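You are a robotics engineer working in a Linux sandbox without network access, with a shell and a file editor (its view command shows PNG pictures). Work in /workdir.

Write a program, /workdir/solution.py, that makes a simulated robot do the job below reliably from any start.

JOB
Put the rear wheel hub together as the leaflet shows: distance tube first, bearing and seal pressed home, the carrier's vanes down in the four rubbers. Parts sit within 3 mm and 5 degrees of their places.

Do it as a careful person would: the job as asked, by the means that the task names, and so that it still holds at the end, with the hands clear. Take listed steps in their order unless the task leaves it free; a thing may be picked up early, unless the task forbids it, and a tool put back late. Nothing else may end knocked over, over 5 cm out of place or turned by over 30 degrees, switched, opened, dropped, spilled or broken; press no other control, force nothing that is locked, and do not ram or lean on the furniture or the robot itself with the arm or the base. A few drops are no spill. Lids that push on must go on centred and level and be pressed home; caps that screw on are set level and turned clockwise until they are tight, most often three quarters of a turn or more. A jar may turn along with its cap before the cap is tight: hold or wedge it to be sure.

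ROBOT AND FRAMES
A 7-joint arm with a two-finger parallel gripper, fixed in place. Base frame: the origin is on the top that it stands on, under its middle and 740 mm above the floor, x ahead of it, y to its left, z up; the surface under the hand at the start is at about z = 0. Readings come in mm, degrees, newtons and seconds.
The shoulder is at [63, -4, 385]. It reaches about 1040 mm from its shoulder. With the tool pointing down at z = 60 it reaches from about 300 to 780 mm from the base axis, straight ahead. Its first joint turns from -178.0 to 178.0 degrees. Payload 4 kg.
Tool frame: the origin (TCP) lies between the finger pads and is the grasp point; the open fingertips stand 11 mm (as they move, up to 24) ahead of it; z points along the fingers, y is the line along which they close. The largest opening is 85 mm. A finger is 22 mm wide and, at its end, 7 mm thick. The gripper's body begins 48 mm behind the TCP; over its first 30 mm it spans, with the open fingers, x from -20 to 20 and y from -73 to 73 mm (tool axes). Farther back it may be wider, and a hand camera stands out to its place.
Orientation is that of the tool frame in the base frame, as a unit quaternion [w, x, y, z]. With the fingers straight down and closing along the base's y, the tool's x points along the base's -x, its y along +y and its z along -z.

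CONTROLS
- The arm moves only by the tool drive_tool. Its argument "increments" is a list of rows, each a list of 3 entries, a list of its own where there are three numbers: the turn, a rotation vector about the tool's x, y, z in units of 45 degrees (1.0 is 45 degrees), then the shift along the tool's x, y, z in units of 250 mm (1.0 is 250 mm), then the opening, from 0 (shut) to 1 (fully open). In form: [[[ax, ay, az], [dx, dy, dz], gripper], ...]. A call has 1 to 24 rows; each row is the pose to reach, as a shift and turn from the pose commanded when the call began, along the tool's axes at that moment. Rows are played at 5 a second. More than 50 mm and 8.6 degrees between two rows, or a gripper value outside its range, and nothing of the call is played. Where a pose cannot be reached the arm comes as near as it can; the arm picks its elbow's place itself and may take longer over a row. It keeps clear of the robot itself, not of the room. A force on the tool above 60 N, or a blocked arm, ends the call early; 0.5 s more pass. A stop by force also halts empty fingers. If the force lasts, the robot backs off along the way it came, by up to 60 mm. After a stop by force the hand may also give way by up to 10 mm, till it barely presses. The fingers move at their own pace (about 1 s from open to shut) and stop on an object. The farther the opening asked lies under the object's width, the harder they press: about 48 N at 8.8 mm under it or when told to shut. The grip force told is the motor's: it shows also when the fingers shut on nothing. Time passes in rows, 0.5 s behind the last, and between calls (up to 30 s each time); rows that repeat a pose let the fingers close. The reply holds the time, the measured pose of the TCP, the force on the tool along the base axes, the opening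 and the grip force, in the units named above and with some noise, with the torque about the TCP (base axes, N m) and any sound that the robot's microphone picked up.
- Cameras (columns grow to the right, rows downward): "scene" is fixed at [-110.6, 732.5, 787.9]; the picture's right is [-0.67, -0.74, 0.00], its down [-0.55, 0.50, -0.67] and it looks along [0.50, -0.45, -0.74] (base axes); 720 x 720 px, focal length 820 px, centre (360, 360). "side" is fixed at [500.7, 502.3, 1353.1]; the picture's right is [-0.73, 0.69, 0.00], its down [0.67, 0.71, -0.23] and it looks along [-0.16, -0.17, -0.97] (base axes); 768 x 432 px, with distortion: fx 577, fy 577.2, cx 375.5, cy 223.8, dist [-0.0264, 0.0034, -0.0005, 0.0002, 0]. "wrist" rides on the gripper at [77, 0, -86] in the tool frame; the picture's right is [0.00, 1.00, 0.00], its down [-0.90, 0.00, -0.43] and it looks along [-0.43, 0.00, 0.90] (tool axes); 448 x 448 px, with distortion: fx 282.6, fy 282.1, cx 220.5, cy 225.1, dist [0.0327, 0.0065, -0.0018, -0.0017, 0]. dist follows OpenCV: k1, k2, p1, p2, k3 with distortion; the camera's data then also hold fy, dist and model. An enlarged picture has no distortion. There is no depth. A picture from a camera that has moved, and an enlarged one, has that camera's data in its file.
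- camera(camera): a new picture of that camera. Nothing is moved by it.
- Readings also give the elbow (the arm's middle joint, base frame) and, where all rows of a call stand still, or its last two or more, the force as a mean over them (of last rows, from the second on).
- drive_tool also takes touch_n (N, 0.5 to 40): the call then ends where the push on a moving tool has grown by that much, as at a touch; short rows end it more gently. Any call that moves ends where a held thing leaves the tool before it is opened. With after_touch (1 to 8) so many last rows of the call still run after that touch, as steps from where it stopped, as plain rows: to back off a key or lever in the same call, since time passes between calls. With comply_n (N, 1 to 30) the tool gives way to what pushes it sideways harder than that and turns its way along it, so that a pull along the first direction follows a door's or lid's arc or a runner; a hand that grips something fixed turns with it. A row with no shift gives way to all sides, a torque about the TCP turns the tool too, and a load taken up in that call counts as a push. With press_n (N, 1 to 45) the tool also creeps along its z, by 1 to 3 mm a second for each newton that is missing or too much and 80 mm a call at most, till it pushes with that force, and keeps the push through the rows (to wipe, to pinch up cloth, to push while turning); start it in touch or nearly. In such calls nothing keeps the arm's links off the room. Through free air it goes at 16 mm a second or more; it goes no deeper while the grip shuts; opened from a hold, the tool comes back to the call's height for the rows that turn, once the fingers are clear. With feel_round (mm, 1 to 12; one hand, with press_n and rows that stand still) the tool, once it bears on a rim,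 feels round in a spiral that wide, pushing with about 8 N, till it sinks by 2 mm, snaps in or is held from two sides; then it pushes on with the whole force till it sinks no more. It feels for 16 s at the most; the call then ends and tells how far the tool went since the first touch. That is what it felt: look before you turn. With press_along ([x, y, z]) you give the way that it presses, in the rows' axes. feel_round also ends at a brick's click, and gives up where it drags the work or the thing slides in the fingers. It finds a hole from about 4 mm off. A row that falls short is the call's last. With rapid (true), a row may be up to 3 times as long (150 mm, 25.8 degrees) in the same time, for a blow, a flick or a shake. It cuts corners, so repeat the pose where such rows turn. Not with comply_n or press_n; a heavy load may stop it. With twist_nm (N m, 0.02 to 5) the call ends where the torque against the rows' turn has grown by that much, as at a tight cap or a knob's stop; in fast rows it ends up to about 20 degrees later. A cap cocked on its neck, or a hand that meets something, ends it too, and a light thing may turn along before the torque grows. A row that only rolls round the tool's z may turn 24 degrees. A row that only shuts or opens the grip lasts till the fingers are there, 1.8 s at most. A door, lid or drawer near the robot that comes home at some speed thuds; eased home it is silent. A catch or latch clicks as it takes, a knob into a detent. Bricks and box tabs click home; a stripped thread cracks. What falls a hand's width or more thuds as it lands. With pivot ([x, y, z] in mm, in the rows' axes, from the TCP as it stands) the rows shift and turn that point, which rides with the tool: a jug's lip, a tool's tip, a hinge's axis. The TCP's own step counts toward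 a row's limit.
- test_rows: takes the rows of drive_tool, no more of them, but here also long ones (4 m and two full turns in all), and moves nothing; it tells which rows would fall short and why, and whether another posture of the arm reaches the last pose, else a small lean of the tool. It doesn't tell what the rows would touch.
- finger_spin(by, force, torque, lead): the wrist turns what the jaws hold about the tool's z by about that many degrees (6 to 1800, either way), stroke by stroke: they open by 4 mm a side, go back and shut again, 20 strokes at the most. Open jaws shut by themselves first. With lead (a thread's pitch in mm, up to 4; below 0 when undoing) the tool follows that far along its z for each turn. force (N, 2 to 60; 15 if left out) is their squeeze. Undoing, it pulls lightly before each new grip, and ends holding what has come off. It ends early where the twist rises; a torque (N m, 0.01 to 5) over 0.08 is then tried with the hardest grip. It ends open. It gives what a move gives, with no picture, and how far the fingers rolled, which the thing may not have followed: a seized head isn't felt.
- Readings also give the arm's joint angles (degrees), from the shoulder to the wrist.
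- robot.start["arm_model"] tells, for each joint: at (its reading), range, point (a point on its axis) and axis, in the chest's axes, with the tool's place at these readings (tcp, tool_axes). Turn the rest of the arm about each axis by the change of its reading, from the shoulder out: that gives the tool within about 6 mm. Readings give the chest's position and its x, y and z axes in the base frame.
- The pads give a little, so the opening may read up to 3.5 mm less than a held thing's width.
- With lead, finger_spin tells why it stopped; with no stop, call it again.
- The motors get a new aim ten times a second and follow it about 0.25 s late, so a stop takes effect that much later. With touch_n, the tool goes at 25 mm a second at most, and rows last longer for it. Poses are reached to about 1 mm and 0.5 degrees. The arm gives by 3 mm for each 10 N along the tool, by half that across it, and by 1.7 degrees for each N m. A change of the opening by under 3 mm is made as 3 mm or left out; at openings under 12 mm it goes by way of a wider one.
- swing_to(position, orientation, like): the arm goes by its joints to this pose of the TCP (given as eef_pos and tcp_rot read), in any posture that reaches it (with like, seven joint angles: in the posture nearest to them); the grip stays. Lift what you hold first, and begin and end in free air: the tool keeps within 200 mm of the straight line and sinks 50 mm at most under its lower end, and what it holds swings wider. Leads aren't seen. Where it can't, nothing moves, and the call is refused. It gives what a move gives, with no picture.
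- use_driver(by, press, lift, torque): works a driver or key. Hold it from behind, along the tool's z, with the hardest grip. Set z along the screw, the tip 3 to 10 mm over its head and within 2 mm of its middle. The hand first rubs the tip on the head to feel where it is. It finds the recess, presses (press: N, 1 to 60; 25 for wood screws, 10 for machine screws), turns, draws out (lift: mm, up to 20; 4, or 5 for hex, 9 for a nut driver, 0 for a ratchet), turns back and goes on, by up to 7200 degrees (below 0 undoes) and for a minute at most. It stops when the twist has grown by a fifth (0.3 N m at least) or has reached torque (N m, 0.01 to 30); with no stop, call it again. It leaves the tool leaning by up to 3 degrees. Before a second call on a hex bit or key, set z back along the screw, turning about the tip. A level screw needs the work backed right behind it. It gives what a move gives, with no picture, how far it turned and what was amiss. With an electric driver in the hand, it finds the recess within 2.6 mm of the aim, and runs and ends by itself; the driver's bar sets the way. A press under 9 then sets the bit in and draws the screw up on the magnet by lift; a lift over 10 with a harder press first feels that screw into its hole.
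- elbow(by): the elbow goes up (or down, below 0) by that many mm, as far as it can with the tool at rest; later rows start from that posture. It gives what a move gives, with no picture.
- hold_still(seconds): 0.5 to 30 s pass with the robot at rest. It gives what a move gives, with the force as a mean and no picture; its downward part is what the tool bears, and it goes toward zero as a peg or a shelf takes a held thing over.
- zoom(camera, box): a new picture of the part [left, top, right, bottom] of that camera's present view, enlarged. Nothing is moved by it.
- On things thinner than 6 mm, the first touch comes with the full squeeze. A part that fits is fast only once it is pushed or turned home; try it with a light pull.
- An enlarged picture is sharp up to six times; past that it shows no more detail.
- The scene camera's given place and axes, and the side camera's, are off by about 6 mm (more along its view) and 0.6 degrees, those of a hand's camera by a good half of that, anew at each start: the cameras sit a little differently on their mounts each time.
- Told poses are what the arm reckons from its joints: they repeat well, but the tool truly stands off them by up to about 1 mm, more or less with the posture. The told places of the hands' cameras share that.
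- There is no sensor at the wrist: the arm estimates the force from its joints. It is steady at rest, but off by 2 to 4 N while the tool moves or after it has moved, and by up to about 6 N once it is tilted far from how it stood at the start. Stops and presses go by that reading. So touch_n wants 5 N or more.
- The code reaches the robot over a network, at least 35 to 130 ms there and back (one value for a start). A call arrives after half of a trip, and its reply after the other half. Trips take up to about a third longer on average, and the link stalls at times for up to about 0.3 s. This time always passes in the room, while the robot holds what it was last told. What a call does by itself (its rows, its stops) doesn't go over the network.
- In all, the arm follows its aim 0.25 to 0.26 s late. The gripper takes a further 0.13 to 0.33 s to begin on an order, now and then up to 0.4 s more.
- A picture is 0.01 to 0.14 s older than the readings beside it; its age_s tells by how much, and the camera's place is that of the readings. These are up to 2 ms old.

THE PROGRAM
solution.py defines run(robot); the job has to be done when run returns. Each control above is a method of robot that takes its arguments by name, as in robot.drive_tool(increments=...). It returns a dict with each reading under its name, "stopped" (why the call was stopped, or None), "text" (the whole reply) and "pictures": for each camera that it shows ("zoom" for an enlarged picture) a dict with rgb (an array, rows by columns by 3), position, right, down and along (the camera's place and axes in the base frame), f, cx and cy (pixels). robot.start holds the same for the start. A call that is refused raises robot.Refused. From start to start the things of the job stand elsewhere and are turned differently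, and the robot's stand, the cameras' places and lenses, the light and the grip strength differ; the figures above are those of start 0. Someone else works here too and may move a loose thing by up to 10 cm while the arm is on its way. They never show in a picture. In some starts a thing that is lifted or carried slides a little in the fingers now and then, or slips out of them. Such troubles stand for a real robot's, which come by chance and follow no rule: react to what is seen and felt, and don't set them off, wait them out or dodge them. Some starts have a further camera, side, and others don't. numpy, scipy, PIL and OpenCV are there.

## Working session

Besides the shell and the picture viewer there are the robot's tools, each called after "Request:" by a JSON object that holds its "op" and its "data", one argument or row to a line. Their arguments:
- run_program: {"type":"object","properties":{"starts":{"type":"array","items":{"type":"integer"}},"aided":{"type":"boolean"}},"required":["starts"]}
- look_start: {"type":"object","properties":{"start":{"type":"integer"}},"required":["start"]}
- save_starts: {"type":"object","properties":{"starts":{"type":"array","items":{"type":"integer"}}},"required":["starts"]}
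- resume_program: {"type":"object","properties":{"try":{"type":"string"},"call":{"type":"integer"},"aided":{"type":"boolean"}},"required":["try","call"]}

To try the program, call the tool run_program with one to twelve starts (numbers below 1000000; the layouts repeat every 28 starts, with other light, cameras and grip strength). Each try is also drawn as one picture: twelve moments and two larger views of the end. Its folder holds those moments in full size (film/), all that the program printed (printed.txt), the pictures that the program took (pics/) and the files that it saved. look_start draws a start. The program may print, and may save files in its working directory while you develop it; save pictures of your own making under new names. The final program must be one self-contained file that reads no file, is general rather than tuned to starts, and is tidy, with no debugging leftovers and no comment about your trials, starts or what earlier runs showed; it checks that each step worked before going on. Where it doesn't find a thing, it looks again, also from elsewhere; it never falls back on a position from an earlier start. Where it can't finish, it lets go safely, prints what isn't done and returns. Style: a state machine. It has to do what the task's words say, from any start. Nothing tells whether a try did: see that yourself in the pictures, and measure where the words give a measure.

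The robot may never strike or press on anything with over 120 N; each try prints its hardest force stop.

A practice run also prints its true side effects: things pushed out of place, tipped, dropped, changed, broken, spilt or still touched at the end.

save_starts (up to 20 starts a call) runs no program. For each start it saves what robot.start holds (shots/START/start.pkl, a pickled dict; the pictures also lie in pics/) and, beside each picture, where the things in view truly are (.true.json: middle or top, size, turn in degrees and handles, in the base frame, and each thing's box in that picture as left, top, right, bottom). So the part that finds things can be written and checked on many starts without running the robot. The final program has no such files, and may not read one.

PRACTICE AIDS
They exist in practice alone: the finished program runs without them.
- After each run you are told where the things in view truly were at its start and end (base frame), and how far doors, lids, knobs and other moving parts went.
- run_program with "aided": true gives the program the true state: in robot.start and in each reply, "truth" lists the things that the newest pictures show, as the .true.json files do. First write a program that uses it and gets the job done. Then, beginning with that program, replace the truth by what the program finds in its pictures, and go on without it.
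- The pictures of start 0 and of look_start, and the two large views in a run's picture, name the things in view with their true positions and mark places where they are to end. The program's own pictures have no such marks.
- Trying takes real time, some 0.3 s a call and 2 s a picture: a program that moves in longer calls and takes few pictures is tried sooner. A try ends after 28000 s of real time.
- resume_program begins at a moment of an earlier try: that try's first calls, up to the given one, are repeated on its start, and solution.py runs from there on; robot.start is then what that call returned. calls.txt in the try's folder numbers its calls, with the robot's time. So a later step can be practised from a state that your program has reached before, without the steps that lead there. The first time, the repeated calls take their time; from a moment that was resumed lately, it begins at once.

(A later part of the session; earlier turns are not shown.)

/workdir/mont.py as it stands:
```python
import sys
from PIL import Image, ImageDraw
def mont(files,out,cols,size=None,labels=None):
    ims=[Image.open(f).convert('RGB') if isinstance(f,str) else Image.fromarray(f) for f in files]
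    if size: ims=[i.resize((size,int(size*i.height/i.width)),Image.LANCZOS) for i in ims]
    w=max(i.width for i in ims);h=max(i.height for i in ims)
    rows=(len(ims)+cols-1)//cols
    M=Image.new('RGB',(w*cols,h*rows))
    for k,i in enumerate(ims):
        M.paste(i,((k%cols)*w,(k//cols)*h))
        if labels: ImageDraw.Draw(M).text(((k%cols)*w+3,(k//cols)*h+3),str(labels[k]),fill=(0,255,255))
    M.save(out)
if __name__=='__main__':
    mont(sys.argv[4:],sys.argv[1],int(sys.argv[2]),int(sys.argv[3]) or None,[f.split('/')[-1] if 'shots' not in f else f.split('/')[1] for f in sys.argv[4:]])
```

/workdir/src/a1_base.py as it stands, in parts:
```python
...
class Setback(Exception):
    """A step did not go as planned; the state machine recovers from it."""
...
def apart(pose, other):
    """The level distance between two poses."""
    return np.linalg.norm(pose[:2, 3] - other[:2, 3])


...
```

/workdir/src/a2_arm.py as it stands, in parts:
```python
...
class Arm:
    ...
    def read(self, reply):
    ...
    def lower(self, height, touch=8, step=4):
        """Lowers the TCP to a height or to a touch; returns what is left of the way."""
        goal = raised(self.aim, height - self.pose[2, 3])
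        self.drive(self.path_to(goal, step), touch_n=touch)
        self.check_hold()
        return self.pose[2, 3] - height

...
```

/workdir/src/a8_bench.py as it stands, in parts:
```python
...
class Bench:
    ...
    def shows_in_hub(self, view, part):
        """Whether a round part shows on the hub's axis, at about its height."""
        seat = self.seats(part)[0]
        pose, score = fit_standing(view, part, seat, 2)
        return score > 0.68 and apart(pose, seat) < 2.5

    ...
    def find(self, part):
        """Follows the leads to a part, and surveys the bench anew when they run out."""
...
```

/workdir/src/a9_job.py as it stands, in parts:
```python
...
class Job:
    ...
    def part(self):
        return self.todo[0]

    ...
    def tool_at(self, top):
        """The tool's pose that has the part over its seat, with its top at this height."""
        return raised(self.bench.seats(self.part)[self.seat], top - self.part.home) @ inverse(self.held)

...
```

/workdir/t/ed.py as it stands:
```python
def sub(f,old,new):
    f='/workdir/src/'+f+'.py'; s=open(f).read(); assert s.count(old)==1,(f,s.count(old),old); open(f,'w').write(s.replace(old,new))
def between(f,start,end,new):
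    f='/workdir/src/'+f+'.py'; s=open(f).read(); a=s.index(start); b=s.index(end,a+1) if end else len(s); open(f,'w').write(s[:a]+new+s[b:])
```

```bash
cd /workdir; cat src/a7_plan.py src/a8_bench.py
```

```text
# ---------------------------------------------------------------- planning

PLATE = ((-90.0, 124.0), (-130.0, 219.0), (65.0, 108.0))    # the robot's base plate
POLE, POLE_RADIUS = np.array([-45.0, 170.0]), 25.0          # which stands on it
CAMERA_SLANT = 25.5     # between the wrist camera's view and the fingers


class FreeSpace:
    """The room round a point that is seen to be free: all that lies before bare bench."""

    GRAIN, LAYER, LAYERS = 3.0, 10.0, 28

    def __init__(self, views, wood, middle, half, hub_shape, hub_top, without=None):
        self.points = level_grid(middle, half, self.GRAIN, 0)
        self.hub_bodies = [apply(hub_top, body) for body in bodies_of(hub_shape)]
        masks = [colours(view, wood)["wood"] for view in views]
        if without:
            for view, mask in zip(views, masks):
                size = int(7 * view.scale_at(without[1][:3, 3])) | 1
                mask[cv2.dilate(silhouette_of(view, *without), np.ones((size, size))) > 0] = 1
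        free = self.solid_gaps(self.points) < 6
        gaps = []
        for z in self.LAYER * np.arange(self.LAYERS):
            for view, mask in zip(views, masks):
                free |= sample(mask, view.project(self.points + [0, 0, z])) > 0.5
            taken = cv2.morphologyEx((~free).astype(np.uint8), cv2.MORPH_OPEN, np.ones((2, 2)))
            inside, outside = (cv2.distanceTransform(side, cv2.DIST_L2, 3)
                               for side in (taken, 1 - taken))
            gaps.append(np.minimum(outside - inside, 100) * self.GRAIN)
        self.gaps = np.array(gaps + [np.full(free.shape, 100 * self.GRAIN)])

    def solid_gaps(self, points):
        """Each point's distance from the things of known shape: the plate, its pole and the hub."""
        low, high = np.array(PLATE).T
        gaps = [np.maximum((low - points)[..., :2].max(axis=-1), (points - high).max(axis=-1)),
                np.linalg.norm(points[..., :2] - POLE, axis=-1) - POLE_RADIUS]
        for body in self.hub_bodies:
            level = np.linalg.norm(points[..., :2] - body[:, :2].mean(axis=0), axis=-1)
            gaps.append(np.maximum(level - np.ptp(body[:, 0]) / 2, points[..., 2] - body[:, 2].max()))
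        return np.min(gaps, axis=0)

    def seen_gaps(self, points):
        """Each point's level distance from whatever else may be there; below 0 it is inside."""
        cells = np.round((points - self.points[0, 0]) / [self.GRAIN, self.GRAIN, self.LAYER]
                         - [0, 0, 0.5]).astype(int)
        column, row, layer = np.moveaxis(cells.clip(0, np.array(self.gaps.shape[::-1]) - 1), -1, 0)
        return self.gaps[layer, row, column]

    def crowding(self, points):
        """The cost of putting the hand's points there. High up the map errs on the safe side."""
        gaps, low = self.seen_gaps(points), points[:, 2] < 65
        sure_gap = min(gaps[low].min(initial=99), self.solid_gaps(points).min())
        return (max(11 - sure_gap, 0) / 4) ** 2 + max(12 - gaps[~low].min(initial=99), 0) / 7


@dataclass(frozen=True)
class Grasp:
    yaw: float
    pitch: float
    aside: float        # from the part's origin to the TCP, along the closing direction
    opening: float      # on the way in and out
    shut: float         # the opening asked to hold it
    width: float        # the opening expected then

    def tool(self, part, pose):
        """The tool's pose on a standing part."""
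        rotation = pointing_down(self.yaw, self.pitch)
        across = 0 if part is RUBBER else np.clip(0.25 * self.pitch, -5, 5)
        corner = (FINGER_HALF_WIDTH - abs(across)) * np.sin(np.radians(abs(self.pitch)))
        depth = part.depth + (corner if part is RUBBER else 0)
        depth = min(depth, part.height - 2.5 - corner)
        return pose_of(pose[:3, 3] - [0, 0, depth]
                       + rotation @ [-across, self.aside, -fingertip(self.width)], rotation)


def grasps_of(part, pose):
    """All the ways to take a standing part."""
    yaw = heading(pose[:, 0])
    for pitch in (0, 5, 10, 16, 22, 28, 35, 42, -5, -10, -16, -22, -28, -35, -42):
        if part is RUBBER:
            for side in (-1, 1):
                yield Grasp(yaw + 90 * side, pitch, RUBBER_WAIST * side, 37, 0, part.width)
            continue
        for turn in range(0, 360, 15):
            if part is not SEAL:
                yield Grasp(yaw + turn, pitch, 0, part.width + 13, 0, part.width)
            elif pitch:
                # Squashed from outside, the seal can be moved but not put in.
                yield Grasp(yaw + turn, pitch, 0, 46, 21, 21)
            else:
                for side in (-1, 1):
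                    yield Grasp(yaw + turn, 0, 12.5 * side, 18, 0, part.width)


def choose_grasp(arm, part, pose, space, further_cost):
    """The cheapest grasp by reach, room and pitch, or None if none is within reach."""
    best, least, shapes = None, np.inf, {}
    for grasp in grasps_of(part, pose):
        tool = grasp.tool(part, pose)
        cost = (abs(grasp.pitch) / 9 + 3 * (abs(grasp.pitch) > part.most_pitch)
                + arm.strain(tool, raised(tool, 30)))
        if cost < least:
            if grasp.opening not in shapes:
                shapes[grasp.opening] = hand_points(grasp.opening)
            cost += space.crowding(apply(tool, shapes[grasp.opening]))
        if cost < least:
            cost += further_cost(grasp, inverse(tool) @ pose)
        if cost < least:
            best, least = grasp, cost
    return best


def choose_placing(arm, places, held):
    """Of the poses that a held part may be put in, the easiest, as (strain, key)."""
    tools = {key: place @ inverse(held) for key, place in places.items()}
    return min((arm.strain(tool, raised(tool, 40)), key) for key, tool in tools.items())


def viewpoint(arm, target, slant):
    """A safe pose from which the wrist camera sees a point at about this slant from above."""
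    best, least = None, np.inf
    spins = (0, 35, -35, 70, -70) + (100, -100) * (slant == 0)
    for spin, pitch, off in itertools.product(spins, range(-40, 41, 5), (-10, 0, 8)):
        yaw, angle = heading(target - SHOULDER) + spin, CAMERA_SLANT + pitch + off
        rotation = pointing_down(yaw, pitch)
        camera = rotation @ [77, 0, -86]
        back = (SAFE_HEIGHT + camera[2] - target[2]) * np.tan(np.radians(angle))
        place = target + unit(yaw) * back - camera
        tool = pose_of([*place[:2], SAFE_HEIGHT], rotation)
        cost = ((abs(angle) - slant) / 8) ** 2 + (pitch / 30) ** 2 + (off / 15) ** 2
        if cost < least:
            cost += arm.strain(tool)
        if cost < least:
            best, least = tool, cost
    if best is None:
        raise Setback("a place is out of sight")
    return best


# ---------------------------------------------------------------- keeping track of the bench

SPOTTING_ORDER = (CARRIER, RUBBER, SEAL, COLLAR, BEARING, TUBE)
WORKING_RADIUS = 600.0      # the job's parts lie this near to the hub
QUARTERS = ((0, 0), (0, 1), (1, 0), (1, 1))
# Spin, TCP height, pitch and the hub's x and y in the tool frame.
CALIBRATION_VIEWS = ((0, 200, 0, 0, 0), (0, 125, 0, 0, 0), (90, 125, 0, 0, 0), (90, 190, 0, 45, 50),
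                     (-90, 190, 0, 45, -50), (-90, 125, 0, 0, 0), (0, 150, -22, 0, 0))


class Bench:
    """What is known of the hub and of the loose parts, and the looks that find it out."""

    def __init__(self, arm, eyes):
        self.arm, self.eyes = arm, eyes
        self.shape = HUB
        self.hub = upright([*arm.pose[:2, 3], HUB.height])  # its x points into a pocket
        self.wood = {}
        self.leads = []         # likely places of loose parts, as (score, part, pose)
        self.trodden = []       # places where things have stood, so the bench is there
        self.views = []

    @property
    def top(self):
        """The hub's pose at the height of its present top."""
        return raised(self.hub, self.shape.height - HUB.height)

    def look_from(self, target, slant, size):
        self.arm.travel(viewpoint(self.arm, target[:3, 3], slant))
        return self.eyes.wrist(target[:3, 3], size)

    def stations(self):
        """Places to look from: the hub, then a ring round it."""
        outwards = heading(self.hub[:3, 3] - SHOULDER)
        ring = [shifted(self.hub, 270 * unit(outwards + turn)) for turn in range(30, 390, 60)]
        return [self.hub] + [place for place in ring if apart(place, pose_of(SHOULDER)) > 200
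                             and abs(heading(place[:3, 3] - SHOULDER)) < LEFTMOST]

    # The hub

    def find_hub(self, shapes):
        """Spots the hub in either camera and confirms it from close by."""
        for station in [None] + self.stations():
            views = [] if station is None else [self.look_from(station, 15, 700)]
            for view in [self.eyes.scene()] + views:
                found = spot(view, wood_tint(view), shapes, self.hub[:3, 3], 800)
                for _, self.shape, lead in [find for find in found if find[0] > 0.3][:2]:
                    if self.confirm_hub(lead):
                        return
        raise Setback("the hub is nowhere to be seen")

    def confirm_hub(self, lead):
        view = self.look_from(lead, 20, 420)
        wood = wood_tint(view)
        for score, _, top in spot(view, wood, [self.shape], lead[:3, 3], 140)[:1]:
            if score > 0.3:
                self.hub = pose_of([*top[:2, 3], HUB.height], self.hub[:3, :3])
                self.wood.setdefault("wrist", wood)
                return True
        return False

    def calibrate_cameras(self):
        """Finds the wrist camera's true mount from views of the hub, then the scene camera's shift."""
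        views, hubs = [], []
        outwards = heading(self.hub[:3, 3] - SHOULDER)
        for spin, height, pitch, x, y in CALIBRATION_VIEWS:
            rotation = pointing_down(outwards + spin, pitch)
            tool = pose_of([*self.hub[:2, 3], height] - rotation @ [x, y, 0], rotation)
            if self.arm.strain(tool) < 10:
                self.arm.travel(tool, 125 if views else SAFE_HEIGHT)
                views.append(self.eyes.wrist(self.hub[:3, 3], 150))
                hub, score = fit_hub_freely(views[-1], self.hub)
                if score < 0.4:
                    raise Setback("the hub is not where it was")
                hubs.append(hub)
        mount, middle = calibrate(views, hubs, self.eyes.told_mount)
        self.hub = upright(middle)
        for view in views:
            view.eye = view.tool @ mount
        if len(views) < 4 or max(apart(fit_standing(view, HUB, self.hub, 3)[0], self.hub)
                                 for view in views) > 0.9:
            raise Setback("the views of the hub do not agree")
        self.eyes.mount = mount

    def refit_hub(self, view, slack):
        """Updates the hub's pose from a close view; tells whether the hub is in it."""
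        top, score = fit_standing(view, self.shape, self.top, slack)
        if score < 0.36:
            return False
        if self.shape is HUB:
            turned, score = fit_turn(view, RIBS, top)
            if score > 0.4:
                top = turned
        self.hub = raised(top, HUB.height - self.shape.height)
        return True

    def view_hub(self, shapes):
        """A view straight down on the hub, wherever it stands and whichever shape it has now."""
        for _ in range(2):
            view = self.look_from(self.top, 0, 190)
            for self.shape in shapes:
                if self.refit_hub(view, 8):
                    return view
            self.find_hub(shapes)
        raise Setback("the hub cannot be made out")

    def seats(self, part):
        """The poses that a part may have in the finished hub."""
        turns = range(0, 360, 90 if part in (RUBBER, CARRIER) else 15)
        offset = pose_of([POCKET_RADIUS * (part is RUBBER), 0, part.home - HUB.height])
        return [self.hub @ upright([0, 0, 0], turn) @ offset for turn in turns]

    def filled_pockets(self, view):
        """Which pockets look dark from above, beside the hub's rim."""
        def light(pose, points):
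            return np.median(sample(view.logs.mean(axis=2), view.project(apply(pose, points))[None]))

        rim = light(self.hub, ring_outline(59.5, 0)[:, 0])
        lobe = ring_outline(6, 0, (1, 17))[:, 0]
        return {index for index, seat in enumerate(self.seats(RUBBER))
                if max(light(seat, lobe), light(seat, lobe * [1, -1, 1])) < rim - 0.8}

    def shows_in_hub(self, view, part):
        """Whether a round part shows on the hub's axis, at about its height."""
        seat = self.seats(part)[0]
        pose, score = fit_standing(view, part, seat, 2)
        return score > 0.68 and apart(pose, seat) < 2.5

    # The loose parts

    def note(self, view, camera, middle, half):
        """Adds what a view shows to the leads, and returns those finds, best first."""
        clear = view.clear.copy()
        view.hide_part(self.shape, self.top)
        view.hide(box_corners(*PLATE))
        found = spot(view, self.wood[camera], SPOTTING_ORDER, middle[:3, 3], half)
        view.clear = clear
        found = [find for find in found if find[0] > 0.24
                 and HUB.radius < apart(find[2], self.hub) < WORKING_RADIUS]
        self.leads += found
        return sorted(found, key=lambda find: -find[0])

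    def survey(self, station):
        """Looks over the bench with both cameras."""
        self.note(self.look_from(station, 15, 700), "wrist", station, 400)
        view = self.eyes.scene()
        wood = self.wood.setdefault("scene", wood_tint(view))
        for score, _, top in spot(view, wood, [self.shape], self.hub[:3, 3], 50)[:1]:
            self.eyes.scene_shift += (score > 0.35) * (self.top - top)[:3, 3]
        for quarter in QUARTERS:
            self.note(self.eyes.scene(quarter), "scene", self.hub, WORKING_RADIUS)
            if station is not self.hub:
                self.note(self.eyes.wrist(quarter), "wrist", station, 400)

    def forget(self, place, part=None):
        self.leads = [lead for lead in self.leads
                      if apart(lead[2], place) > 30 or part not in (None, lead[1])]

    def measure(self, part, guess, slack):
        """A standing part's exact pose as seen from where the hand is, and its score."""
        view = self.eyes.wrist(guess[:3, 3] - [0, 0, part.height / 3], 2 * part.radius + 50)
        pose, score = fit_standing(view, part, guess, slack)
        if part is CARRIER:
            pose, nuts = fit_turn(view, NUTS, pose)
            score = min(score + 0.15, nuts + 0.1)
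        return pose, score

    def find(self, part):
        """Follows the leads to a part, and surveys the bench anew when they run out."""
        dismissed = []
        for station in [None] + self.stations():
            if station is not None:
                self.survey(station)
            for _ in range(4):
                leads = [(score - apart(pose, self.hub) / 3000, pose)
                         for score, kind, pose in self.leads
                         if kind is part and all(apart(pose, other) > 30 for other in dismissed)]
                if not leads:
                    break
                _, lead = max(leads, key=lambda lead: lead[0])
                dismissed.append(lead)
                self.forget(lead, part)
                self.views = [self.look_from(lead, CAMERA_SLANT, 340)]
                found = [pose for _, kind, pose in self.note(self.views[0], "wrist", lead, 165)
                         if kind is part and apart(pose, lead) < 35]
                for guess in found[:2]:
                    pose, score = self.measure(part, guess, 6)
                    if score > 0.55:
                        self.trodden.append(pose[:2, 3])
                        return pose
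        raise Setback(f"the {part.name} is nowhere to be seen")

    def room_round(self, part, pose):
        """The free room round a part that has just been found."""
        views = self.views + [self.look_from(pose, 0, 380)]
        return FreeSpace(views, self.wood["wrist"], pose[:3, 3], 180, self.shape, self.top,
                         without=(part, pose))

    def free_places(self, part):
        """Bare places on the bench for a part to stand, roomiest first."""
        views = [self.look_from(self.hub, slant, 700) for slant in (CAMERA_SLANT, 0)]
        space = FreeSpace(views, self.wood["wrist"], self.hub[:3, 3], 300, self.shape, self.top)
        known = self.trodden + [pose[:2, 3] for score, _, pose in self.leads if score > 0.55]
        hull = cv2.convexHull(np.array(known + [self.hub[:2, 3]], np.float32))
        points = level_grid(self.hub[:3, 3], 240, 15, 0).reshape(-1, 3)
        points = points[[cv2.pointPolygonTest(hull, point[:2].tolist(), True) > -10
                         for point in points]]
        room = np.minimum(space.seen_gaps(points), space.solid_gaps(points) - 20) - part.radius
        return [upright([*points[index, :2], part.height])
                for index in np.argsort(-room) if room[index] > 15]
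```

```bash
cd /workdir; cat src/a9_job.py src/z_dev.py; cat build.sh t/ed.py t/rv.py
```

```text
# ---------------------------------------------------------------- the state machine

MOST_SETBACKS = 8           # for each part


class Job:
    """Each state is a method that returns the next state."""

    def __init__(self, robot):
        self.arm = Arm(robot)
        self.eyes = Eyes(robot, self.arm)
        self.bench = Bench(self.arm, self.eyes)
        self.troubles = (Setback, robot.Refused)
        self.todo = list(LEAFLET_ORDER)
        self.calibrated = False
        self.setbacks = 0
        self.place = None       # where the part stands on the bench
        self.grasp = None
        self.held = None        # the part's pose in the tool frame
        self.parking = None     # where to stand the part, to take it anew
        self.seat = 0           # which of the part's seats it goes into
        self.pressed = False
        self.pockets = set()    # those whose rubbers are pressed home

    @property
    def part(self):
        return self.todo[0]

    def run(self):
        state = self.find_hub
        while state:
            try:
                state = state()
            except self.troubles as trouble:
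                print(f"Setback with the {self.part.name}: {trouble}.")
                self.setbacks += 1
                state = (self.recover if self.setbacks <= MOST_SETBACKS else
                         self.give_up if state != self.give_up else None)
        missing = ", ".join(part.name for part in self.todo)
        print(f"Not done: {missing}." if missing else "The hub is put together.")

    def find_hub(self):
        self.arm.rise(SAFE_HEIGHT)
        self.bench.find_hub([HUB])
        return self.calibrate

    def calibrate(self):
        self.bench.calibrate_cameras()
        self.calibrated = True
        return self.inspect_hub

    def inspect_hub(self):
        """Sees from above whether the present part is in the hub."""
        shapes = ([HUB, CAPPED_HUB] if self.part is CARRIER
                  else [HUB] if CARRIER in self.todo else [CAPPED_HUB])
        view = self.bench.view_hub(shapes)
        if self.part is CARRIER:
            inside = self.bench.shape is CAPPED_HUB
        elif self.part is RUBBER:
            fresh = self.bench.filled_pockets(view) - self.pockets
            if fresh and self.seat not in fresh:
                self.seat, self.pressed = min(fresh), False
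            inside = bool(fresh)
        else:
            inside = self.bench.shows_in_hub(view, self.part)
        if inside:
            return self.tick_off if self.pressed else self.press_home
        if self.pressed:
            self.pressed = False
            raise Setback("it does not show in its seat")
        return self.find_part

    def tick_off(self):
        part = self.todo.pop(0)
        print(f"The {part.name} is in its place.")
        if part is RUBBER:
            self.pockets.add(self.seat)
        self.setbacks, self.pressed = 0, False
        return self.find_part if self.todo else self.withdraw

    def find_part(self):
        self.arm.opening = WIDEST
        self.place = self.bench.find(self.part)
        return self.plan_grasp

    def open_seats(self):
        return {index: seat for index, seat in enumerate(self.bench.seats(self.part))
                if self.part is not RUBBER or index not in self.pockets}

    def plan_grasp(self):
        """Chooses how to take the part, and where to stand it if that grip cannot put it in."""
        def placing_cost(grasp, held):
            if abs(grasp.pitch) > self.part.most_pitch:
                return 0
            return choose_placing(self.arm, self.open_seats(), held)[0]

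        space = self.bench.room_round(self.part, self.place)
        self.grasp = choose_grasp(self.arm, self.part, self.place, space, placing_cost)
        if self.grasp is None:
            raise Setback("it is out of reach")
        self.parking = None
        return self.approach if abs(self.grasp.pitch) <= self.part.most_pitch else self.plan_parking

    def plan_parking(self):
        held = inverse(self.grasp.tool(self.part, self.place)) @ self.place
        for place in self.bench.free_places(self.part):
            turned = {turn: place @ upright([0, 0, 0], turn) for turn in range(0, 360, 15)}
            strain, turn = choose_placing(self.arm, turned, held)
            plumb = pose_of([*place[:2, 3], 20], pointing_down(heading(place[:3, 3])))
            if strain < 2 and all(posture(shifted(plumb, 40 * unit(angle))) is not None
                                  for angle in range(0, 360, 60)):
                self.parking = turned[turn]
                return self.approach
        raise Setback("there is no room to take it anew")

    def approach(self):
        """Brings the open fingers round the part, looking again on the way down."""
        arm, part = self.arm, self.part

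        def over_part(gap):
            return raised(self.grasp.tool(part, self.place), part.depth + gap)

        gaps = (max(72 - part.height, 20), 8)
        arm.opening = self.grasp.opening
        arm.travel(over_part(gaps[0]))
        for gap in gaps:
            if gap != gaps[0] and arm.lower(over_part(gap)[2, 3]) > 3:
                raise Setback("the hand met something on the way down")
            place, score = self.bench.measure(part, self.place, 5)
            if score < 0.42:
                raise Setback("it is no longer where it was")
            self.place = place
            arm.settle(over_part(gap))
        if arm.lower(self.grasp.tool(part, self.place)[2, 3]) > 2:
            raise Setback("the fingers met something beside it")
        return self.take

    def take(self):
        self.arm.grip(self.grasp.shut)
        self.held = inverse(self.arm.pose) @ self.place
        self.arm.load = self.grasp.width
        self.arm.check_hold()
        self.bench.forget(self.place)
        self.arm.lift(15, step=8)
        return self.carry

    def look_in_hand(self, size):
        """Updates how the part is held; returns the view, with the part hidden."""
        view = self.eyes.wrist((self.arm.pose @ self.held)[:3, 3] - [0, 0, self.part.height / 3], size)
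        pose, score = fit_held(view, self.part, view.tool @ self.held)
        if score < 0.3:
            raise Setback("it cannot be made out in the hand")
        self.held = inverse(view.tool) @ pose
        view.hide_part(self.part, pose)
        return view

    def carry(self):
        self.arm.rise(CARRY_HEIGHT)
        if self.parking is not None:
            return self.park
        self.look_in_hand(2 * self.part.radius + 50)
        strain, self.seat = choose_placing(self.arm, self.open_seats(), self.held)
        if not np.isfinite(strain):
            raise Setback("the hand cannot bring it to its seat")
        return self.align

    def tool_at(self, top):
        """The tool's pose that has the part over its seat, with its top at this height."""
        return raised(self.bench.seats(self.part)[self.seat], top - self.part.home) @ inverse(self.held)

    def align(self):
        """Sees the part and the hub in one picture and brings the one over the other."""
        arm, part = self.arm, self.part
        hover = max(part.entry, RUBBER.home * bool(self.pockets)) + part.height + 8
        # The carrier would hide the hub, so the hub is seen from beside it.
        tool = self.tool_at(hover + 12)
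        arm.travel(shifted(tool, -65 * (part is CARRIER) * unit(heading(tool[:, 0]))), CARRY_HEIGHT)
        if part is CARRIER:
            view = self.eyes.wrist(self.bench.hub[:3, 3], 170)
            view.hide_part(part, view.tool @ self.held)
            if not self.bench.refit_hub(view, 5):
                raise Setback("the hub is not where it was")
        for _ in range(4):
            arm.settle(self.tool_at(hover))
            view = self.look_in_hand(2 * part.radius + 90)
            if part is not CARRIER and not self.bench.refit_hub(view, 4):
                raise Setback("the hub is not where it was")
            if np.abs(self.tool_at(hover) - arm.pose)[:3, 3].max() < 1.2:
                arm.settle(self.tool_at(hover))
                return self.insert
        raise Setback("it does not come to rest over its seat")

    def insert(self):
        """Lowers the part as far as the fingers can follow it."""
        arm, part = self.arm, self.part
        corners = np.concatenate([box_corners(*box) for box in finger_boxes(arm.width)])
        finger_drop = -apply(inverse(self.held), corners)[:, 2].min()
        top = max(part.home - 1, part.entry + 0.8 + finger_drop)
        height = self.tool_at(top)[2, 3]
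        left = arm.lower(height, touch=part.push)
        if left > 1.5 and top + left - part.height > part.entry - 3:
            raise Setback("it does not go into its seat")
        if left > 1.5 and not arm.stopped:
            arm.lower(height, touch=part.push)
        return self.let_go

    def release(self):
        self.arm.load = None
        self.arm.grip(min(self.grasp.opening, self.grasp.width + 8))
        self.arm.lift(self.part.depth + 12)

    def let_go(self):
        self.release()
        return self.press_home

    def park(self):
        """Stands the part on the bench, to take it anew."""
        tool = self.parking @ inverse(self.held)
        self.arm.travel(raised(tool, 65), CARRY_HEIGHT)
        if self.arm.lower(tool[2, 3] - 0.5) > 8:
            raise Setback("something is in the way on the bench")
        self.release()
        self.bench.leads.append((1.0, self.part, self.parking))
        return self.find_part

    def press_home(self):
        """Presses on the part with the fingertips, harder till it is at its height or snaps."""
        arm, part = self.arm, self.part
        seat = self.bench.seats(part)[self.seat if part is RUBBER else 0]
        tip = fingertip(part.press_opening)
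        yaws = (heading(seat[:, 0]) + np.array([-90, 90]) if part is RUBBER
                else tilt_and_yaw(arm.aim)[1] + np.arange(0, 360, 30))
        tools = [pose_of(seat[:3, 3] + [0, 0, tip + 32], pointing_down(yaw)) for yaw in yaws]
        tool = min(tools, key=lambda tool: arm.strain(tool)
                   + np.linalg.norm(tool[:3, 0] - arm.aim[:3, 0]))
        arm.rise(tool[2, 3])
        arm.opening = part.press_opening
        arm.move(tool)
        arm.settle(tool)
        arm.heard = ""
        arm.lower(part.home + tip - 1)
        for force in part.press_forces:
            proud = arm.press(force) - tip - part.home
            if "snap" in arm.heard or (proud < 1 and not part.snaps):
                break
        arm.lift(25)
        if proud > (2 if "snap" in arm.heard else 0.7 if part.snaps else 1.5):
            raise Setback(f"it stands {proud:.1f} mm proud")
        self.pressed = True
        return self.inspect_hub

    def recover(self):
        """Goes on with a part that is still held; else clears the hand and looks anew."""
        self.arm.grip(self.arm.opening)
        if self.arm.holding:
            return self.carry
        self.arm.load = None
        self.arm.grip(max(self.arm.opening, self.arm.width + 6))
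        self.arm.rise(SAFE_HEIGHT)
        return self.inspect_hub if self.calibrated else self.find_hub

    def give_up(self):
        """Stands a held part where it came from and clears the hand."""
        if self.arm.holding:
            tool = self.place @ inverse(self.held)
            self.arm.travel(raised(tool, 70), CARRY_HEIGHT)
            self.arm.lower(tool[2, 3] - 1)
            self.release()
        self.arm.load = None
        return self.withdraw

    def withdraw(self):
        self.arm.rise(SAFE_HEIGHT)


def run(robot):
    Job(robot).run()


# ================= development only
import pickle, time, traceback
from PIL import Image
np.set_printoptions(suppress=True, linewidth=200, precision=1)
DEV = dict(clock=0, truth=[], n=0, log=open('log.txt', 'w'), views=[], ids={})
def L(*a):
    print('%6.1f' % DEV['clock'], *a, file=DEV['log'], flush=True)
def P(p): return '%s y%.1f l%.1f' % (p[:3, 3], heading(p[:, 0]), lean_of(p))
def _truth(part, pose):
    T = [t for t in DEV['truth'] if t['name'].split()[-1] == part.name.split()[-1]]
    if not T: return ''
    c = apply(pose, [0, 0, -part.height / 2])
    t = min(T, key=lambda t: np.linalg.norm(c - t['centre']))
    return 'err %s yaw %s tilt %s' % (c - t['centre'], t['yaw'], t['tilt'])
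def _save(view, outline, pose, tag):
    im = view.rgb.copy()
    for u in np.int32(np.round(view.project(apply(pose, outline[:, 0])))):
        if 0 <= u[0] < im.shape[1] and 0 <= u[1] < im.shape[0]: im[u[1], u[0]] = (0, 255, 0)
    DEV['n'] += 1
    Image.fromarray(im).save('f%03d_%s.jpg' % (DEV['n'], tag), quality=92)
    DEV['views'].append(dict(n=DEV['n'], tag=tag, pic=DEV['ids'][id(view.rgb)][0], f=view.focal, c=view.centre, eye=view.eye, tool=view.tool, pose=pose, w=DEV.get('w'), truth=DEV['truth']))
    return 'f%03d' % DEV['n']
def _wrap_fit(name):
    f = globals()[name]
    def g(view, part, pose, *a):
        r = f(view, part, pose, *a)
        if name == 'fit_turn':
            L('   turn %.1f s%.2f' % (heading(r[0][:, 0]), r[1]))
        else:
            L('  ', name, part.name, P(r[0]), 'moved', (r[0] - pose)[:3, 3], 's%.2f' % r[1], _truth(part, r[0]),
              _save(view, outline_of(part, view, r[0]), r[0], name[4:] + '_' + part.name.split()[-1]))
        return r
    globals()[name] = g
for _n in ('fit_standing', 'fit_held', 'fit_turn'): _wrap_fit(_n)
def _wrap(cls, name, show):
    f = getattr(cls, name)
    def g(self, *a, **k):
        r = f(self, *a, **k); L('  ', name, show(self, r, *a)); return r
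    g.__name__ = name
    setattr(cls, name, g)
_wrap(Arm, 'lower', lambda s, r, *a: 'left %.1f push %.1f at %s off %s %s' % (r, s.push, s.pose[:3, 3], (s.pose - DEV.get('goal', s.pose))[:2, 3], s.stopped[:30]))
_drive = Arm.drive
def _dr(self, path, **k):
    r = _drive(self, path, **k); DEV.setdefault('trace', []).append('%s>%s' % ((self.aim - path[-1] * 0)[:3, 3], (self.pose - self.aim)[:3, 3])); return r
Arm.drive = _dr
_settle = Arm.settle
def _se(self, goal, *a, **k):
    DEV['trace'] = []; DEV['goal'] = goal; _settle(self, goal, *a, **k); None
Arm.settle = _se
_wrap(Arm, 'settle', lambda s, r, g, *a: 'res %s %s' % ((g - s.pose)[:3, 3], vector_of(g[:3, :3] @ s.pose[:3, :3].T)))
_wrap(Arm, 'press', lambda s, r, *a: '%s z %.1f push %.1f %s %s' % (a, r, s.push, s.heard[:40].strip(), s.stopped[:60]))
_wrap(Arm, 'grip', lambda s, r, *a: '%s w %.1f f %.0f %s' % (a, s.width, s.squeeze, s.stopped[:60]))
_wrap(Arm, 'travel', lambda s, r, *a: '%s q %s' % (P(s.pose), np.round(s.joints).astype(int)))
_wrap(Bench, 'note', lambda s, r, *a: '%s %s' % (a[1], [(k.name.split()[-1][:4], round(float(c), 2), int(p[0, 3]), int(p[1, 3])) for c, k, p in r[:9]]))
def _pockets(s, r, view):
    light = lambda pose, pts: np.median(sample(view.logs.mean(axis=2), view.project(apply(pose, pts))[None]))
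    lobe = ring_outline(6, 0, (1, 17))[:, 0]; rim = light(s.hub, ring_outline(59.5, 0)[:, 0])
    return '%s %s' % (r, [(round(float(light(q, lobe) - rim), 2), round(float(light(q, lobe * [1, -1, 1]) - rim), 2)) for q in s.seats(RUBBER)])
_wrap(Bench, 'filled_pockets', _pockets)
_cg = choose_grasp
def choose_grasp(arm, part, pose, space, *a):
    g = _cg(arm, part, pose, space, *a)
    if g:
        pts = apply(g.tool(part, pose), hand_points(g.opening)); c = space.seen_gaps(pts); low = pts[:, 2] < 65
        L('   grasp', g, 'gaps %.0f %.0f solid %.0f' % (c[low].min(initial=99), c[~low].min(initial=99), space.solid_gaps(pts).min()))
    return g
def _state(name):
    f = getattr(Job, name)
    def g(self):
        L(name.upper(), self.todo[0].name if self.todo else '', 'call', DEV.get('calls'))
        try: return f(self)
        except self.troubles as e:
            L('!! SETBACK', e); print('  at %.0f s call %s in %s' % (DEV['clock'], DEV.get('calls'), name)); raise
    g.__name__ = name
    setattr(Job, name, g)
for _n, _f in list(vars(Job).items()):
    if callable(_f) and _f.__code__.co_argcount == 1 and _n not in ('run', 'holding', 'open_seats', 'release'): _state(_n)
class Spy:
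    def __init__(self, robot): self._r = robot
    def __getattr__(self, name):
        f = getattr(self._r, name)
        if name in ('start', 'Refused'): return f
        def g(**k):
            r = f(**k); DEV['clock'] = r.get('clock', DEV['clock']); DEV['calls'] = DEV.get('calls', 0) + 1; DEV['w'] = r.get('grip_width') or DEV.get('w', 85)
            if name in ('zoom', 'camera'):
                DEV['truth'] = r.get('truth') or []; DEV['pics'] = DEV.get('pics', 0) + 1
                for p in r['pictures'].values(): DEV['ids'][id(p['rgb'])] = (DEV['pics'], p['rgb'])
            h = r.get('text', '').partition('heard:')[2].strip()
            if h or (r.get('stopped') and 'touch_n' not in k): L('   ~', name, 'heard', h[:50], 'stop', r.get('stopped'), 'w', r.get('grip_width'), r.get('eef_pos'))
            return r
        return g
def run(robot):
    t0 = time.time()
    try: Job(Spy(robot)).run()
    except Exception: L(traceback.format_exc()); print(traceback.format_exc()[-700:])
    print('clock %.0f calls %d pics %d real %.0f' % (DEV['clock'], DEV['calls'], DEV['pics'], time.time() - t0))
    pickle.dump(DEV['views'], open('views.pkl', 'wb'))
#!/bin/sh
cd /workdir
if [ "$1" = dev ]; then cat src/a[1-9]*.py src/z_dev.py > solution.py; else cat src/a[1-9]*.py > solution.py; fi
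python3 -m py_compile solution.py && wc -l solution.py
def sub(f,old,new):
    f='/workdir/src/'+f+'.py'; s=open(f).read(); assert s.count(old)==1,(f,s.count(old),old); open(f,'w').write(s.replace(old,new))
def between(f,start,end,new):
    f='/workdir/src/'+f+'.py'; s=open(f).read(); a=s.index(start); b=s.index(end,a+1) if end else len(s); open(f,'w').write(s[:a]+new+s[b:])
import sys,glob,pickle,time,os; sys.path.insert(0,'/workdir')
exec(compile(''.join(open(f).read() for f in sorted(glob.glob('/workdir/src/a[1-9]*.py'))),'src','exec'))
from mont import mont
from PIL import Image
np.set_printoptions(suppress=True,linewidth=200,precision=2)
PARTS={p.name.split()[-1]:p for p in (HUB,TUBE,BEARING,RUBBER,CARRIER,SEAL,COLLAR)}
def P(p): return '%s y%.1f l%.1f' % (p[:3, 3], heading(p[:, 0]), lean_of(p))
def views(run):
    d=glob.glob('/workdir/runs/'+run+'*')[0]; D=pickle.load(open(d+'/views.pkl','rb')); pics=sorted(glob.glob(d+'/pics/*zoom*.png')); out={}
    for e in D:
        rgb=e['rgb'] if 'rgb' in e else np.array(Image.open(pics[e['pic']-3]).convert('RGB'))
        v=View(dict(rgb=rgb,f=e['f'],cx=e['c'][0]+.5,cy=e['c'][1]+.5),e['eye'],e['tool']); v.e=e
        if v.tool is not None:
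            for box in finger_boxes(e['w'] or 25.3): v.hide(apply(v.tool,box_corners(*box)))
        out[e['n']]=v
    return out
def draw(v,o,pose,im=None,col=(0,255,0),k=1):
    if im is None: im=cv2.resize((255*(v.rgb/255)**.6).astype(np.uint8),None,fx=k,fy=k,interpolation=cv2.INTER_CUBIC)
    for u in np.int32(np.round((v.project(apply(pose,o[:,0]))+.5)*k-.5)):
        if 0<=u[0]<im.shape[1] and 0<=u[1]<im.shape[0]: im[u[1],u[0]]=col
    return im
```

View /workdir/start0/pics/000_scene.png

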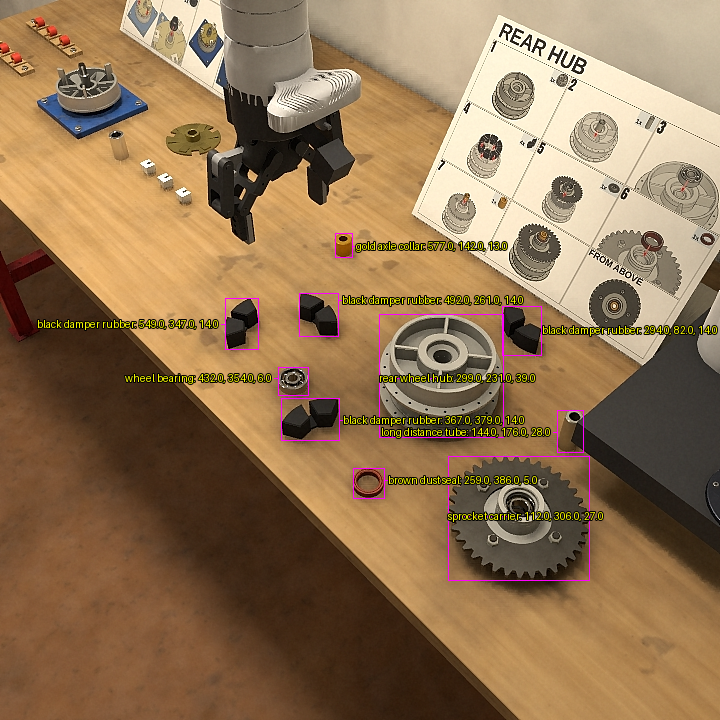

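```bash
cd /workdir; ls runs | tail -8; grep -n "SETBACK" runs/019_start*/log.txt; grep -n -A60 "FIND_PART dust seal" runs/019_start2/log.txt | cut -c1-220 | head -130
```

```text
016_start8
017_start8
018_start0
018_start8
019_start0
019_start10
019_start2
019_start3
runs/019_start0/log.txt:186: 254.1 !! SETBACK it does not come to rest over its seat
runs/019_start10/log.txt:188: 247.9 !! SETBACK it does not come to rest over its seat
runs/019_start2/log.txt:337: 468.3 !! SETBACK it is no longer where it was
runs/019_start3/log.txt:97: 133.4 !! SETBACK it does not go into its seat
321: 448.2 FIND_PART dust seal call 334
322- 451.0    travel [623.3 197.2 300. ] y19.3 l39.8 q [ 20  26   1 111  -9   4   9]
323- 451.0    note wrist [('seal', 0.64, 798, 254)]
324- 451.0    fit_standing dust seal [801.1 255.3   9. ] y0.0 l0.0 moved [2.6 1.3 0. ] s0.83 err [-0.9 -1.7 -0.5] yaw 47.0 tilt 0 f064
325- 451.0 PLAN_GRASP dust seal call 337
326- 453.5    travel [755.3 239.4 299.7] y19.0 l15.1 q [21 54  8 42 -8 69  3]
327- 453.5    grasp Grasp(yaw=np.float64(15.0), pitch=-16, aside=0, opening=46, shut=21, width=21) gaps 99 57 solid 182
328- 453.5 PLAN_PARKING dust seal call 339
329- 456.0    travel [505.4 193.8 300.4] y23.7 l0.3 q [27 29  6 88 -3 63  3]
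330- 458.2    travel [393.6 175.8 299.9] y-11.7 l14.9 q [ 51  10  17 119  12  41 -55]
331- 458.2 APPROACH dust seal call 343
332- 463.7    travel [798.  255.1  96.5] y15.0 l15.9 q [21 73  5 38 -4 53 -3]
333- 463.7    fit_standing dust seal [801.  256.3   9. ] y0.0 l0.0 moved [-0.  1.  0.] s0.85 err [-1.  -0.7 -0.5] yaw 47.0 tilt 0 f065
334- 464.8    settle res [-0.1 -0.4  0.1] [ 0.3 -0.1  0.1]
335- 468.3    lower left -0.2 push 4.0 at [798.6 256.3  41.3] off [0.1 0.7] 
336- 468.3    fit_standing dust seal [807.2 255.8   9. ] y0.0 l0.0 moved [ 6.2 -0.5  0. ] s0.01 err [-69.8 -25.2  -0.5] yaw 48.0 tilt 0 f066
337- 468.3 !! SETBACK it is no longer where it was
338- 468.3 RECOVER dust seal call 349
339- 469.6    grip (46,) w 45.5 f 0 
340- 471.2    grip (51.5,) w 51.5 f 0 
341- 474.6 INSPECT_HUB dust seal call 352
342- 477.9    travel [416.  123.2 299.8] y58.5 l15.1 q [ -3  11 -15 119 -13  41  56]
343- 477.9    fit_standing hub with its carrier [441.9 166.  120. ] y-14.6 l0.0 moved [-0.3 -0.1  0. ] s0.82 err [ -1.1  -0.  -33. ] yaw 166.0 tilt 0 f067
344- 477.9    fit_standing dust seal [441.2 166.1 124.3] y-14.6 l0.0 moved [-0.7  0.2  0. ] s0.73 err [-435.8 -114.9  114.8] yaw 48.0 tilt 0 f068
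345- 477.9 PRESS_HOME dust seal call 354
346- 483.5    settle res [ 0.6 -0.4  0.1] [ 0.1 -0.1  0.1]
347- 486.0    lower left 0.5 push 0.8 at [441.5 165.8 147.1] off [-0.4 -0.2] 
348- 488.6    press (30,) z 143.3 push 29.4  
349- 491.1    press (45,) z 143.0 push 45.2  
350- 495.6    press (54,) z 133.4 push 30.9  
351- 496.6    ~ drive_tool heard  stop stopped in row 3: the held thing left the tool; the commanded pose is now the measured one w 20.8 [441.3, 165.8, 152.4]
352- 497.6 INSPECT_HUB dust seal call 366
353- 502.0    travel [410.3 152.  299.8] y23.5 l9.9 q [ 21  11  -2 117   1  42   0]
354- 502.0    fit_standing hub with its carrier [447.6 164.3 120. ] y-14.6 l0.0 moved [ 5.7 -1.7  0. ] s0.77 err [ -0.4  -0.7 -33. ] yaw 164.0 tilt 0 f069
355- 502.0    fit_standing dust seal [448.8 164.3 124.3] y-14.6 l0.0 moved [ 1.2 -0.   0. ] s0.76 err [-428.2 -116.7  114.8] yaw 48.0 tilt 0 f070
356- 502.0 TICK_OFF dust seal call 369
357- 502.0 FIND_PART collar call 369
358- 504.7    travel [623.1 -54.  299.3] y-5.3 l0.2 q [-1 40  9 69 -6 72  5]
359- 504.7    note wrist [('coll', 0.93, 528, -43)]
360- 504.7    fit_standing collar [528.7 -44.3  25. ] y0.0 l0.0 moved [ 0.3 -0.4  0. ] s0.92 err [-0.3 -0.3 -0.5] yaw 54.0 tilt 0 f071
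361- 504.7 PLAN_GRASP collar call 372
362- 506.9    travel [478.9 -39.2 299.9] y-5.2 l15.1 q [  2  13   9 116  -4  36   4]
363- 506.9    grasp Grasp(yaw=np.float64(0.0), pitch=0, aside=0, opening=37.8, shut=0, width=24.8) gaps 99 71 solid 86
364- 506.9 APPROACH collar call 374
365- 510.9    travel [527.6 -44.2  94. ] y-0.2 l0.1 q [ -2  47   6 102  -8  32  13]
366- 510.9    fit_standing collar [528.3 -43.9  25. ] y0.0 l0.0 moved [-0.3  0.3  0. ] s0.90 err [-0.7  0.1 -0.5] yaw 54.0 tilt 0 f072
367- 512.9    settle res [ 0.1  0.4 -0.7] [-0.1  0.1  0.2]
368- 515.7    lower left -0.1 push 0.3 at [528.  -44.4  56. ] off [-0.3 -0.5] 
369- 515.7    fit_standing collar [528.2 -44.2  25. ] y0.0 l0.0 moved [-0.2 -0.2  0. ] s0.83 err [-0.8 -0.2 -0.5] yaw 54.0 tilt 0 f073
370- 516.8    settle res [0.1 0.2 0. ] [-0.1  0.1  0.2]
371- 518.5    lower left -0.4 push 1.9 at [528.  -44.1  38.7] off [-0.2  0.1] 
372- 518.5 TAKE collar call 383
373- 520.5    grip (0,) w 24.4 f 43 
374- 521.7 CARRY collar call 385
375- 524.0    fit_held collar [528.8 -44.4 191.3] y-0.1 l0.1 moved [0.7 0.2 0. ] s0.83 err [-0.3  0.6 -0.2] yaw 54.0 tilt 0 f074
376- 524.0 ALIGN collar call 387
377- 527.4    travel [446.5 163.4 182.9] y30.2 l0.4 q [ 21  32  -2 109   1  38   7]
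378- 529.4    settle res [ 0.3  0.2 -0.3] [-0.   0.2 -0.1]
379- 529.4    fit_held collar [447.3 164.  157.6] y30.4 l0.1 moved [ 0.  -0.1 -0. ] s0.80 err [-0.7  0.   0.1] yaw 84.0 tilt 0 f075
380- 529.4    fit_standing hub with its carrier [447.6 164.5 120. ] y-14.6 l0.0 moved [0.  0.2 0. ] s0.53 err [ -0.4  -0.5 -33. ] yaw 164.0 tilt 0 f076
381- 533.6    settle res [-0.2  0.   0.6] [-0.1 -0.5  0.5]
```

```bash
cd /workdir; for s in 0 2 3 10; do echo "== $s"; grep -A2 "INSERT" runs/019_start$s/log.txt | grep -v "^--" | grep -v LET_GO | cut -c1-110 | awk '{$1="";printf "%s", $0} /lower/{print ""}' | sed 's/call [0-9]*//; s/at \[[^]]*\]//' | cut -c1-130; done; sed -n 84,112p runs/019_start3/log.txt | cut -c1-170
```

```text
== 0
 INSERT distance tube  lower left -0.0 push 0.7  off [ 0.1 -0.1]
 INSERT bearing  lower left 0.1 push 2.7  off [-0.2 0. ]
 INSERT rubber  lower left 5.9 push 16.2  off [0.2 0.4]
 lower left 0.2 push 16.7  off [-0. 0.5]
 INSERT rubber  lower left 4.1 push 11.3  off [0.1 0.1]
 lower left 0.4 push 12.7  off [0.1 0. ]
 INSERT rubber  lower left 2.2 push 9.2  off [-0.1 -0.5]
 lower left 0.0 push 9.9  off [ 0. -0.3]
 INSERT rubber  lower left 3.7 push 10.0  off [0.2 0.7]
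 lower left -0.2 push 10.0  off [0.1 0.8]
 INSERT sprocket carrier  lower left 0.8 push -1.2  off [-0.4 0.4]
 INSERT dust seal  lower left 1.3 push 7.3  off [-0.2 0.1]
 INSERT collar  lower left 0.8 push 4.4  off [0.1 0.4]
== 2
 INSERT distance tube  lower left 0.2 push 0.7  off [-0.4 0. ]
 INSERT bearing  lower left -0.1 push 2.2  off [ 0. -0.2]
 INSERT rubber  lower left 3.6 push 8.2  off [0.2 0. ]
 lower left -0.1 push 10.1  off [0.3 0.1]
 INSERT rubber  lower left 4.6 push 13.5  off [-0.3 -0.2]
 lower left 1.3 push 15.2  off [-0.3 0.1]
 INSERT rubber  lower left 6.6 push 14.0  off [-0.1 0.3]
 lower left 0.4 push 15.7  off [0.2 0.3]
 INSERT rubber  lower left 5.1 push 12.2  off [-0.1 -0.3]
 lower left 0.5 push 11.4  off [ 0.1 -0.4]
 INSERT sprocket carrier  lower left 1.3 push -2.9  off [0.5 0.5]
 INSERT collar  lower left 0.8 push 3.6  off [ 0.9 -0. ]
== 3
 INSERT distance tube  lower left -0.5 push -1.8  off [ 0.1 -0.4]
 INSERT bearing  lower left 2.1 push 4.3  off [-0. 0.1]
 !! SETBACK it does not go into its seat INSERT bearing  lower left 0.1 push -0.3  off [0.1 0.4]
 INSERT rubber  lower left 5.2 push 14.6  off [0.2 0.2]
 lower left 0.7 push 15.3  off [0.3 0.1]
 INSERT rubber  lower left 3.5 push 8.0  off [0.1 0.3]
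 lower left 0.3 push 8.4  off [-0. 0.4]
 INSERT rubber  lower left 7.4 push 14.1  off [0.5 0.3]
 lower left 0.4 push 16.9  off [0.8 0. ]
 INSERT rubber  lower left 5.0 push 12.1  off [ 0.3 -0.4]
 lower left 0.6 push 12.2  off [ 0.4 -0.7]
 INSERT sprocket carrier  lower left 1.2 push -0.9  off [ 0.2 -0.3]
 INSERT dust seal  lower left 1.3 push 1.9  off [0.2 0.1]
 INSERT collar  lower left 0.7 push 5.8  off [-0.1 0.2]
== 10
 INSERT distance tube  lower left -0.4 push -2.2  off [-0.2 -0.1]
 INSERT bearing  lower left -0.1 push 1.4  off [ 0.3 -0.1]
 INSERT rubber  lower left 5.2 push 10.0  off [ 0.3 -0.3]
 lower left 0.2 push 12.1  off [ 0.2 -0.2]
 INSERT rubber  lower left 3.0 push 5.5  off [-0.2 -0.3]
 lower left -0.0 push 6.7  off [-0.4 -0.2]
 INSERT rubber  lower left 4.5 push 10.0  off [ 0.2 -0.5]
 lower left 0.0 push 9.1  off [ 0. -0.5]
 INSERT rubber  lower left 6.0 push 10.4  off [1.6 0.1]
 lower left -0.1 push 11.0  off [0.6 0.1]
 INSERT sprocket carrier  lower left 1.0 push -2.6  off [0.2 0.3]
 INSERT dust seal  lower left 0.4 push -0.6  off [-0.5 -0.2]
 INSERT collar  lower left 0.8 push 1.5  off [-0.4 0.2]
 116.7 TAKE bearing call 96
 118.5    grip (0,) w 36.7 f 44 
 119.6 CARRY bearing call 98
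 122.2    fit_held bearing [297.4 395.3 190.3] y0.1 l0.1 moved [-0.   0.3  0. ] s0.65 err [0.4 0.4 0.3] yaw -95.0 tilt 0 f021
 122.2 ALIGN bearing call 100
 127.0    travel [482.9 202.1 126.4] y22.8 l0.4 q [ 22  43  -5 102   7  35  -9]
 128.7    settle res [-0.1 -0.2 -0.4] [ 0.3  0.4 -0. ]
 128.7    fit_held bearing [483.3 200.9  98.4] y-36.9 l0.4 moved [0. 0. 0.] s0.55 err [ 0.3 -0.1  0.4] yaw -132.0 tilt 1 f022
 128.7    fit_standing hub [482.9 200.1  78. ] y8.1 l0.0 moved [-0.2 -0.6  0. ] s0.59 err [ 0.9  0.1 -0. ] yaw -172.0 tilt 0 f023
 128.7    turn 8.1 s0.52
 131.9    settle res [ 0.1  0.4 -0.1] [-0.1  0.1 -0. ]
 131.9 INSERT bearing call 107
 133.4    lower left 2.1 push 4.3 at [482.8 200.2 103. ] off [-0.   0.1] 
 133.4 !! SETBACK it does not go into its seat
 133.4 RECOVER bearing call 108
 134.8    grip (0.0,) w 36.7 f 44 
 134.8 CARRY bearing call 109
 136.7    fit_held bearing [482.7 200.2 190.5] y-36.9 l0.2 moved [-0.  0.  0.] s0.58 err [0.7 0.2 0.5] yaw -132.0 tilt 1 f024
 136.7 ALIGN bearing call 111
 139.3    travel [482.  200.5 125.7] y22.8 l0.4 q [ 22  43  -5 102   7  35  -8]
 141.2    settle res [-0.2 -0.1 -0.2] [-0.   0.1 -0. ]
 141.2    fit_held bearing [483.  200.1  98.2] y-36.9 l0.2 moved [-0.1 -0.1 -0. ] s0.51 err [1.  0.1 0.2] yaw -132.0 tilt 1 f025
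 141.2    fit_standing hub [483.1 200.   78. ] y8.1 l0.0 moved [ 0.2 -0.1  0. ] s0.59 err [ 1.1 -0.  -0. ] yaw -172.0 tilt 0 f026
 141.2    turn 8.1 s0.48
 142.6    settle res [ 0.1 -0.1 -0.3] [-0.   0.1 -0. ]
 142.6 INSERT bearing call 117
 144.1    lower left 0.1 push -0.3 at [483.2 200.4 101. ] off [0.1 0.4] 
 144.1 LET_GO bearing call 118
 145.7    grip (44.7,) w 44.9 f 0 
```

```bash
cd /workdir; cat > /tmp/ed1.py <<'EOF'
exec(open('/workdir/t/ed.py').read())
sub('a9_job','''        self.pressed = False
        self.pockets''','''        self.grip_setbacks = 0
        self.over_hub = False   # whether the part may have been left in the hub
        self.pressed = False
        self.pockets''')
sub('a9_job','inside = self.bench.shows_in_hub(view, self.part)','inside = self.over_hub and self.bench.shows_in_hub(view, self.part)')
sub('a9_job','self.setbacks, self.pressed = 0, False','self.setbacks, self.over_hub, self.pressed = 0, False, False')
sub('a9_job','''        self.place = self.bench.find(self.part)
''','''        self.place = self.bench.find(self.part)
        self.over_hub, self.grip_setbacks = False, 0
''')
sub('a9_job','''        arm, part = self.arm, self.part
        hover =''','''        arm, part = self.arm, self.part
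        self.over_hub = True
        hover =''')
sub('a9_job','if np.abs(self.tool_at(hover) - arm.pose)[:3, 3].max() < 1.2:','if apart(self.tool_at(hover), arm.pose) < 1.4:')
between('a9_job','''        if left > 1.5 and top + left''','''        return self.let_go''','''        if left > 1.5 and not arm.stopped:
            left = arm.lower(height, touch=part.push)
        if left > 1.8 and top + left - part.height > part.entry - 1.5:
            raise Setback("it does not go into its seat")
''')
sub('a9_job','''        self.bench.leads.append((1.0, self.part, self.parking))
        return self.find_part''','''        self.bench.leads.append((1.0, self.part, self.parking))
        self.over_hub = False
        return self.inspect_hub''')
sub('a9_job','''        arm.lower(part.home + tip - 1)
''','''        if arm.lower(part.home + tip - 4.5) < 2:
            self.over_hub = False
            raise Setback("the fingers do not feel it in its seat")
''')
sub('a9_job','''        if self.arm.holding:
            return self.carry
''','''        if self.arm.holding:
            self.grip_setbacks += 1
            if self.grip_setbacks > 1:
                self.parking = self.place
            return self.carry
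''')
EOF
python3 /tmp/ed1.py && ./build.sh dev
```

```text
1565 solution.py
```

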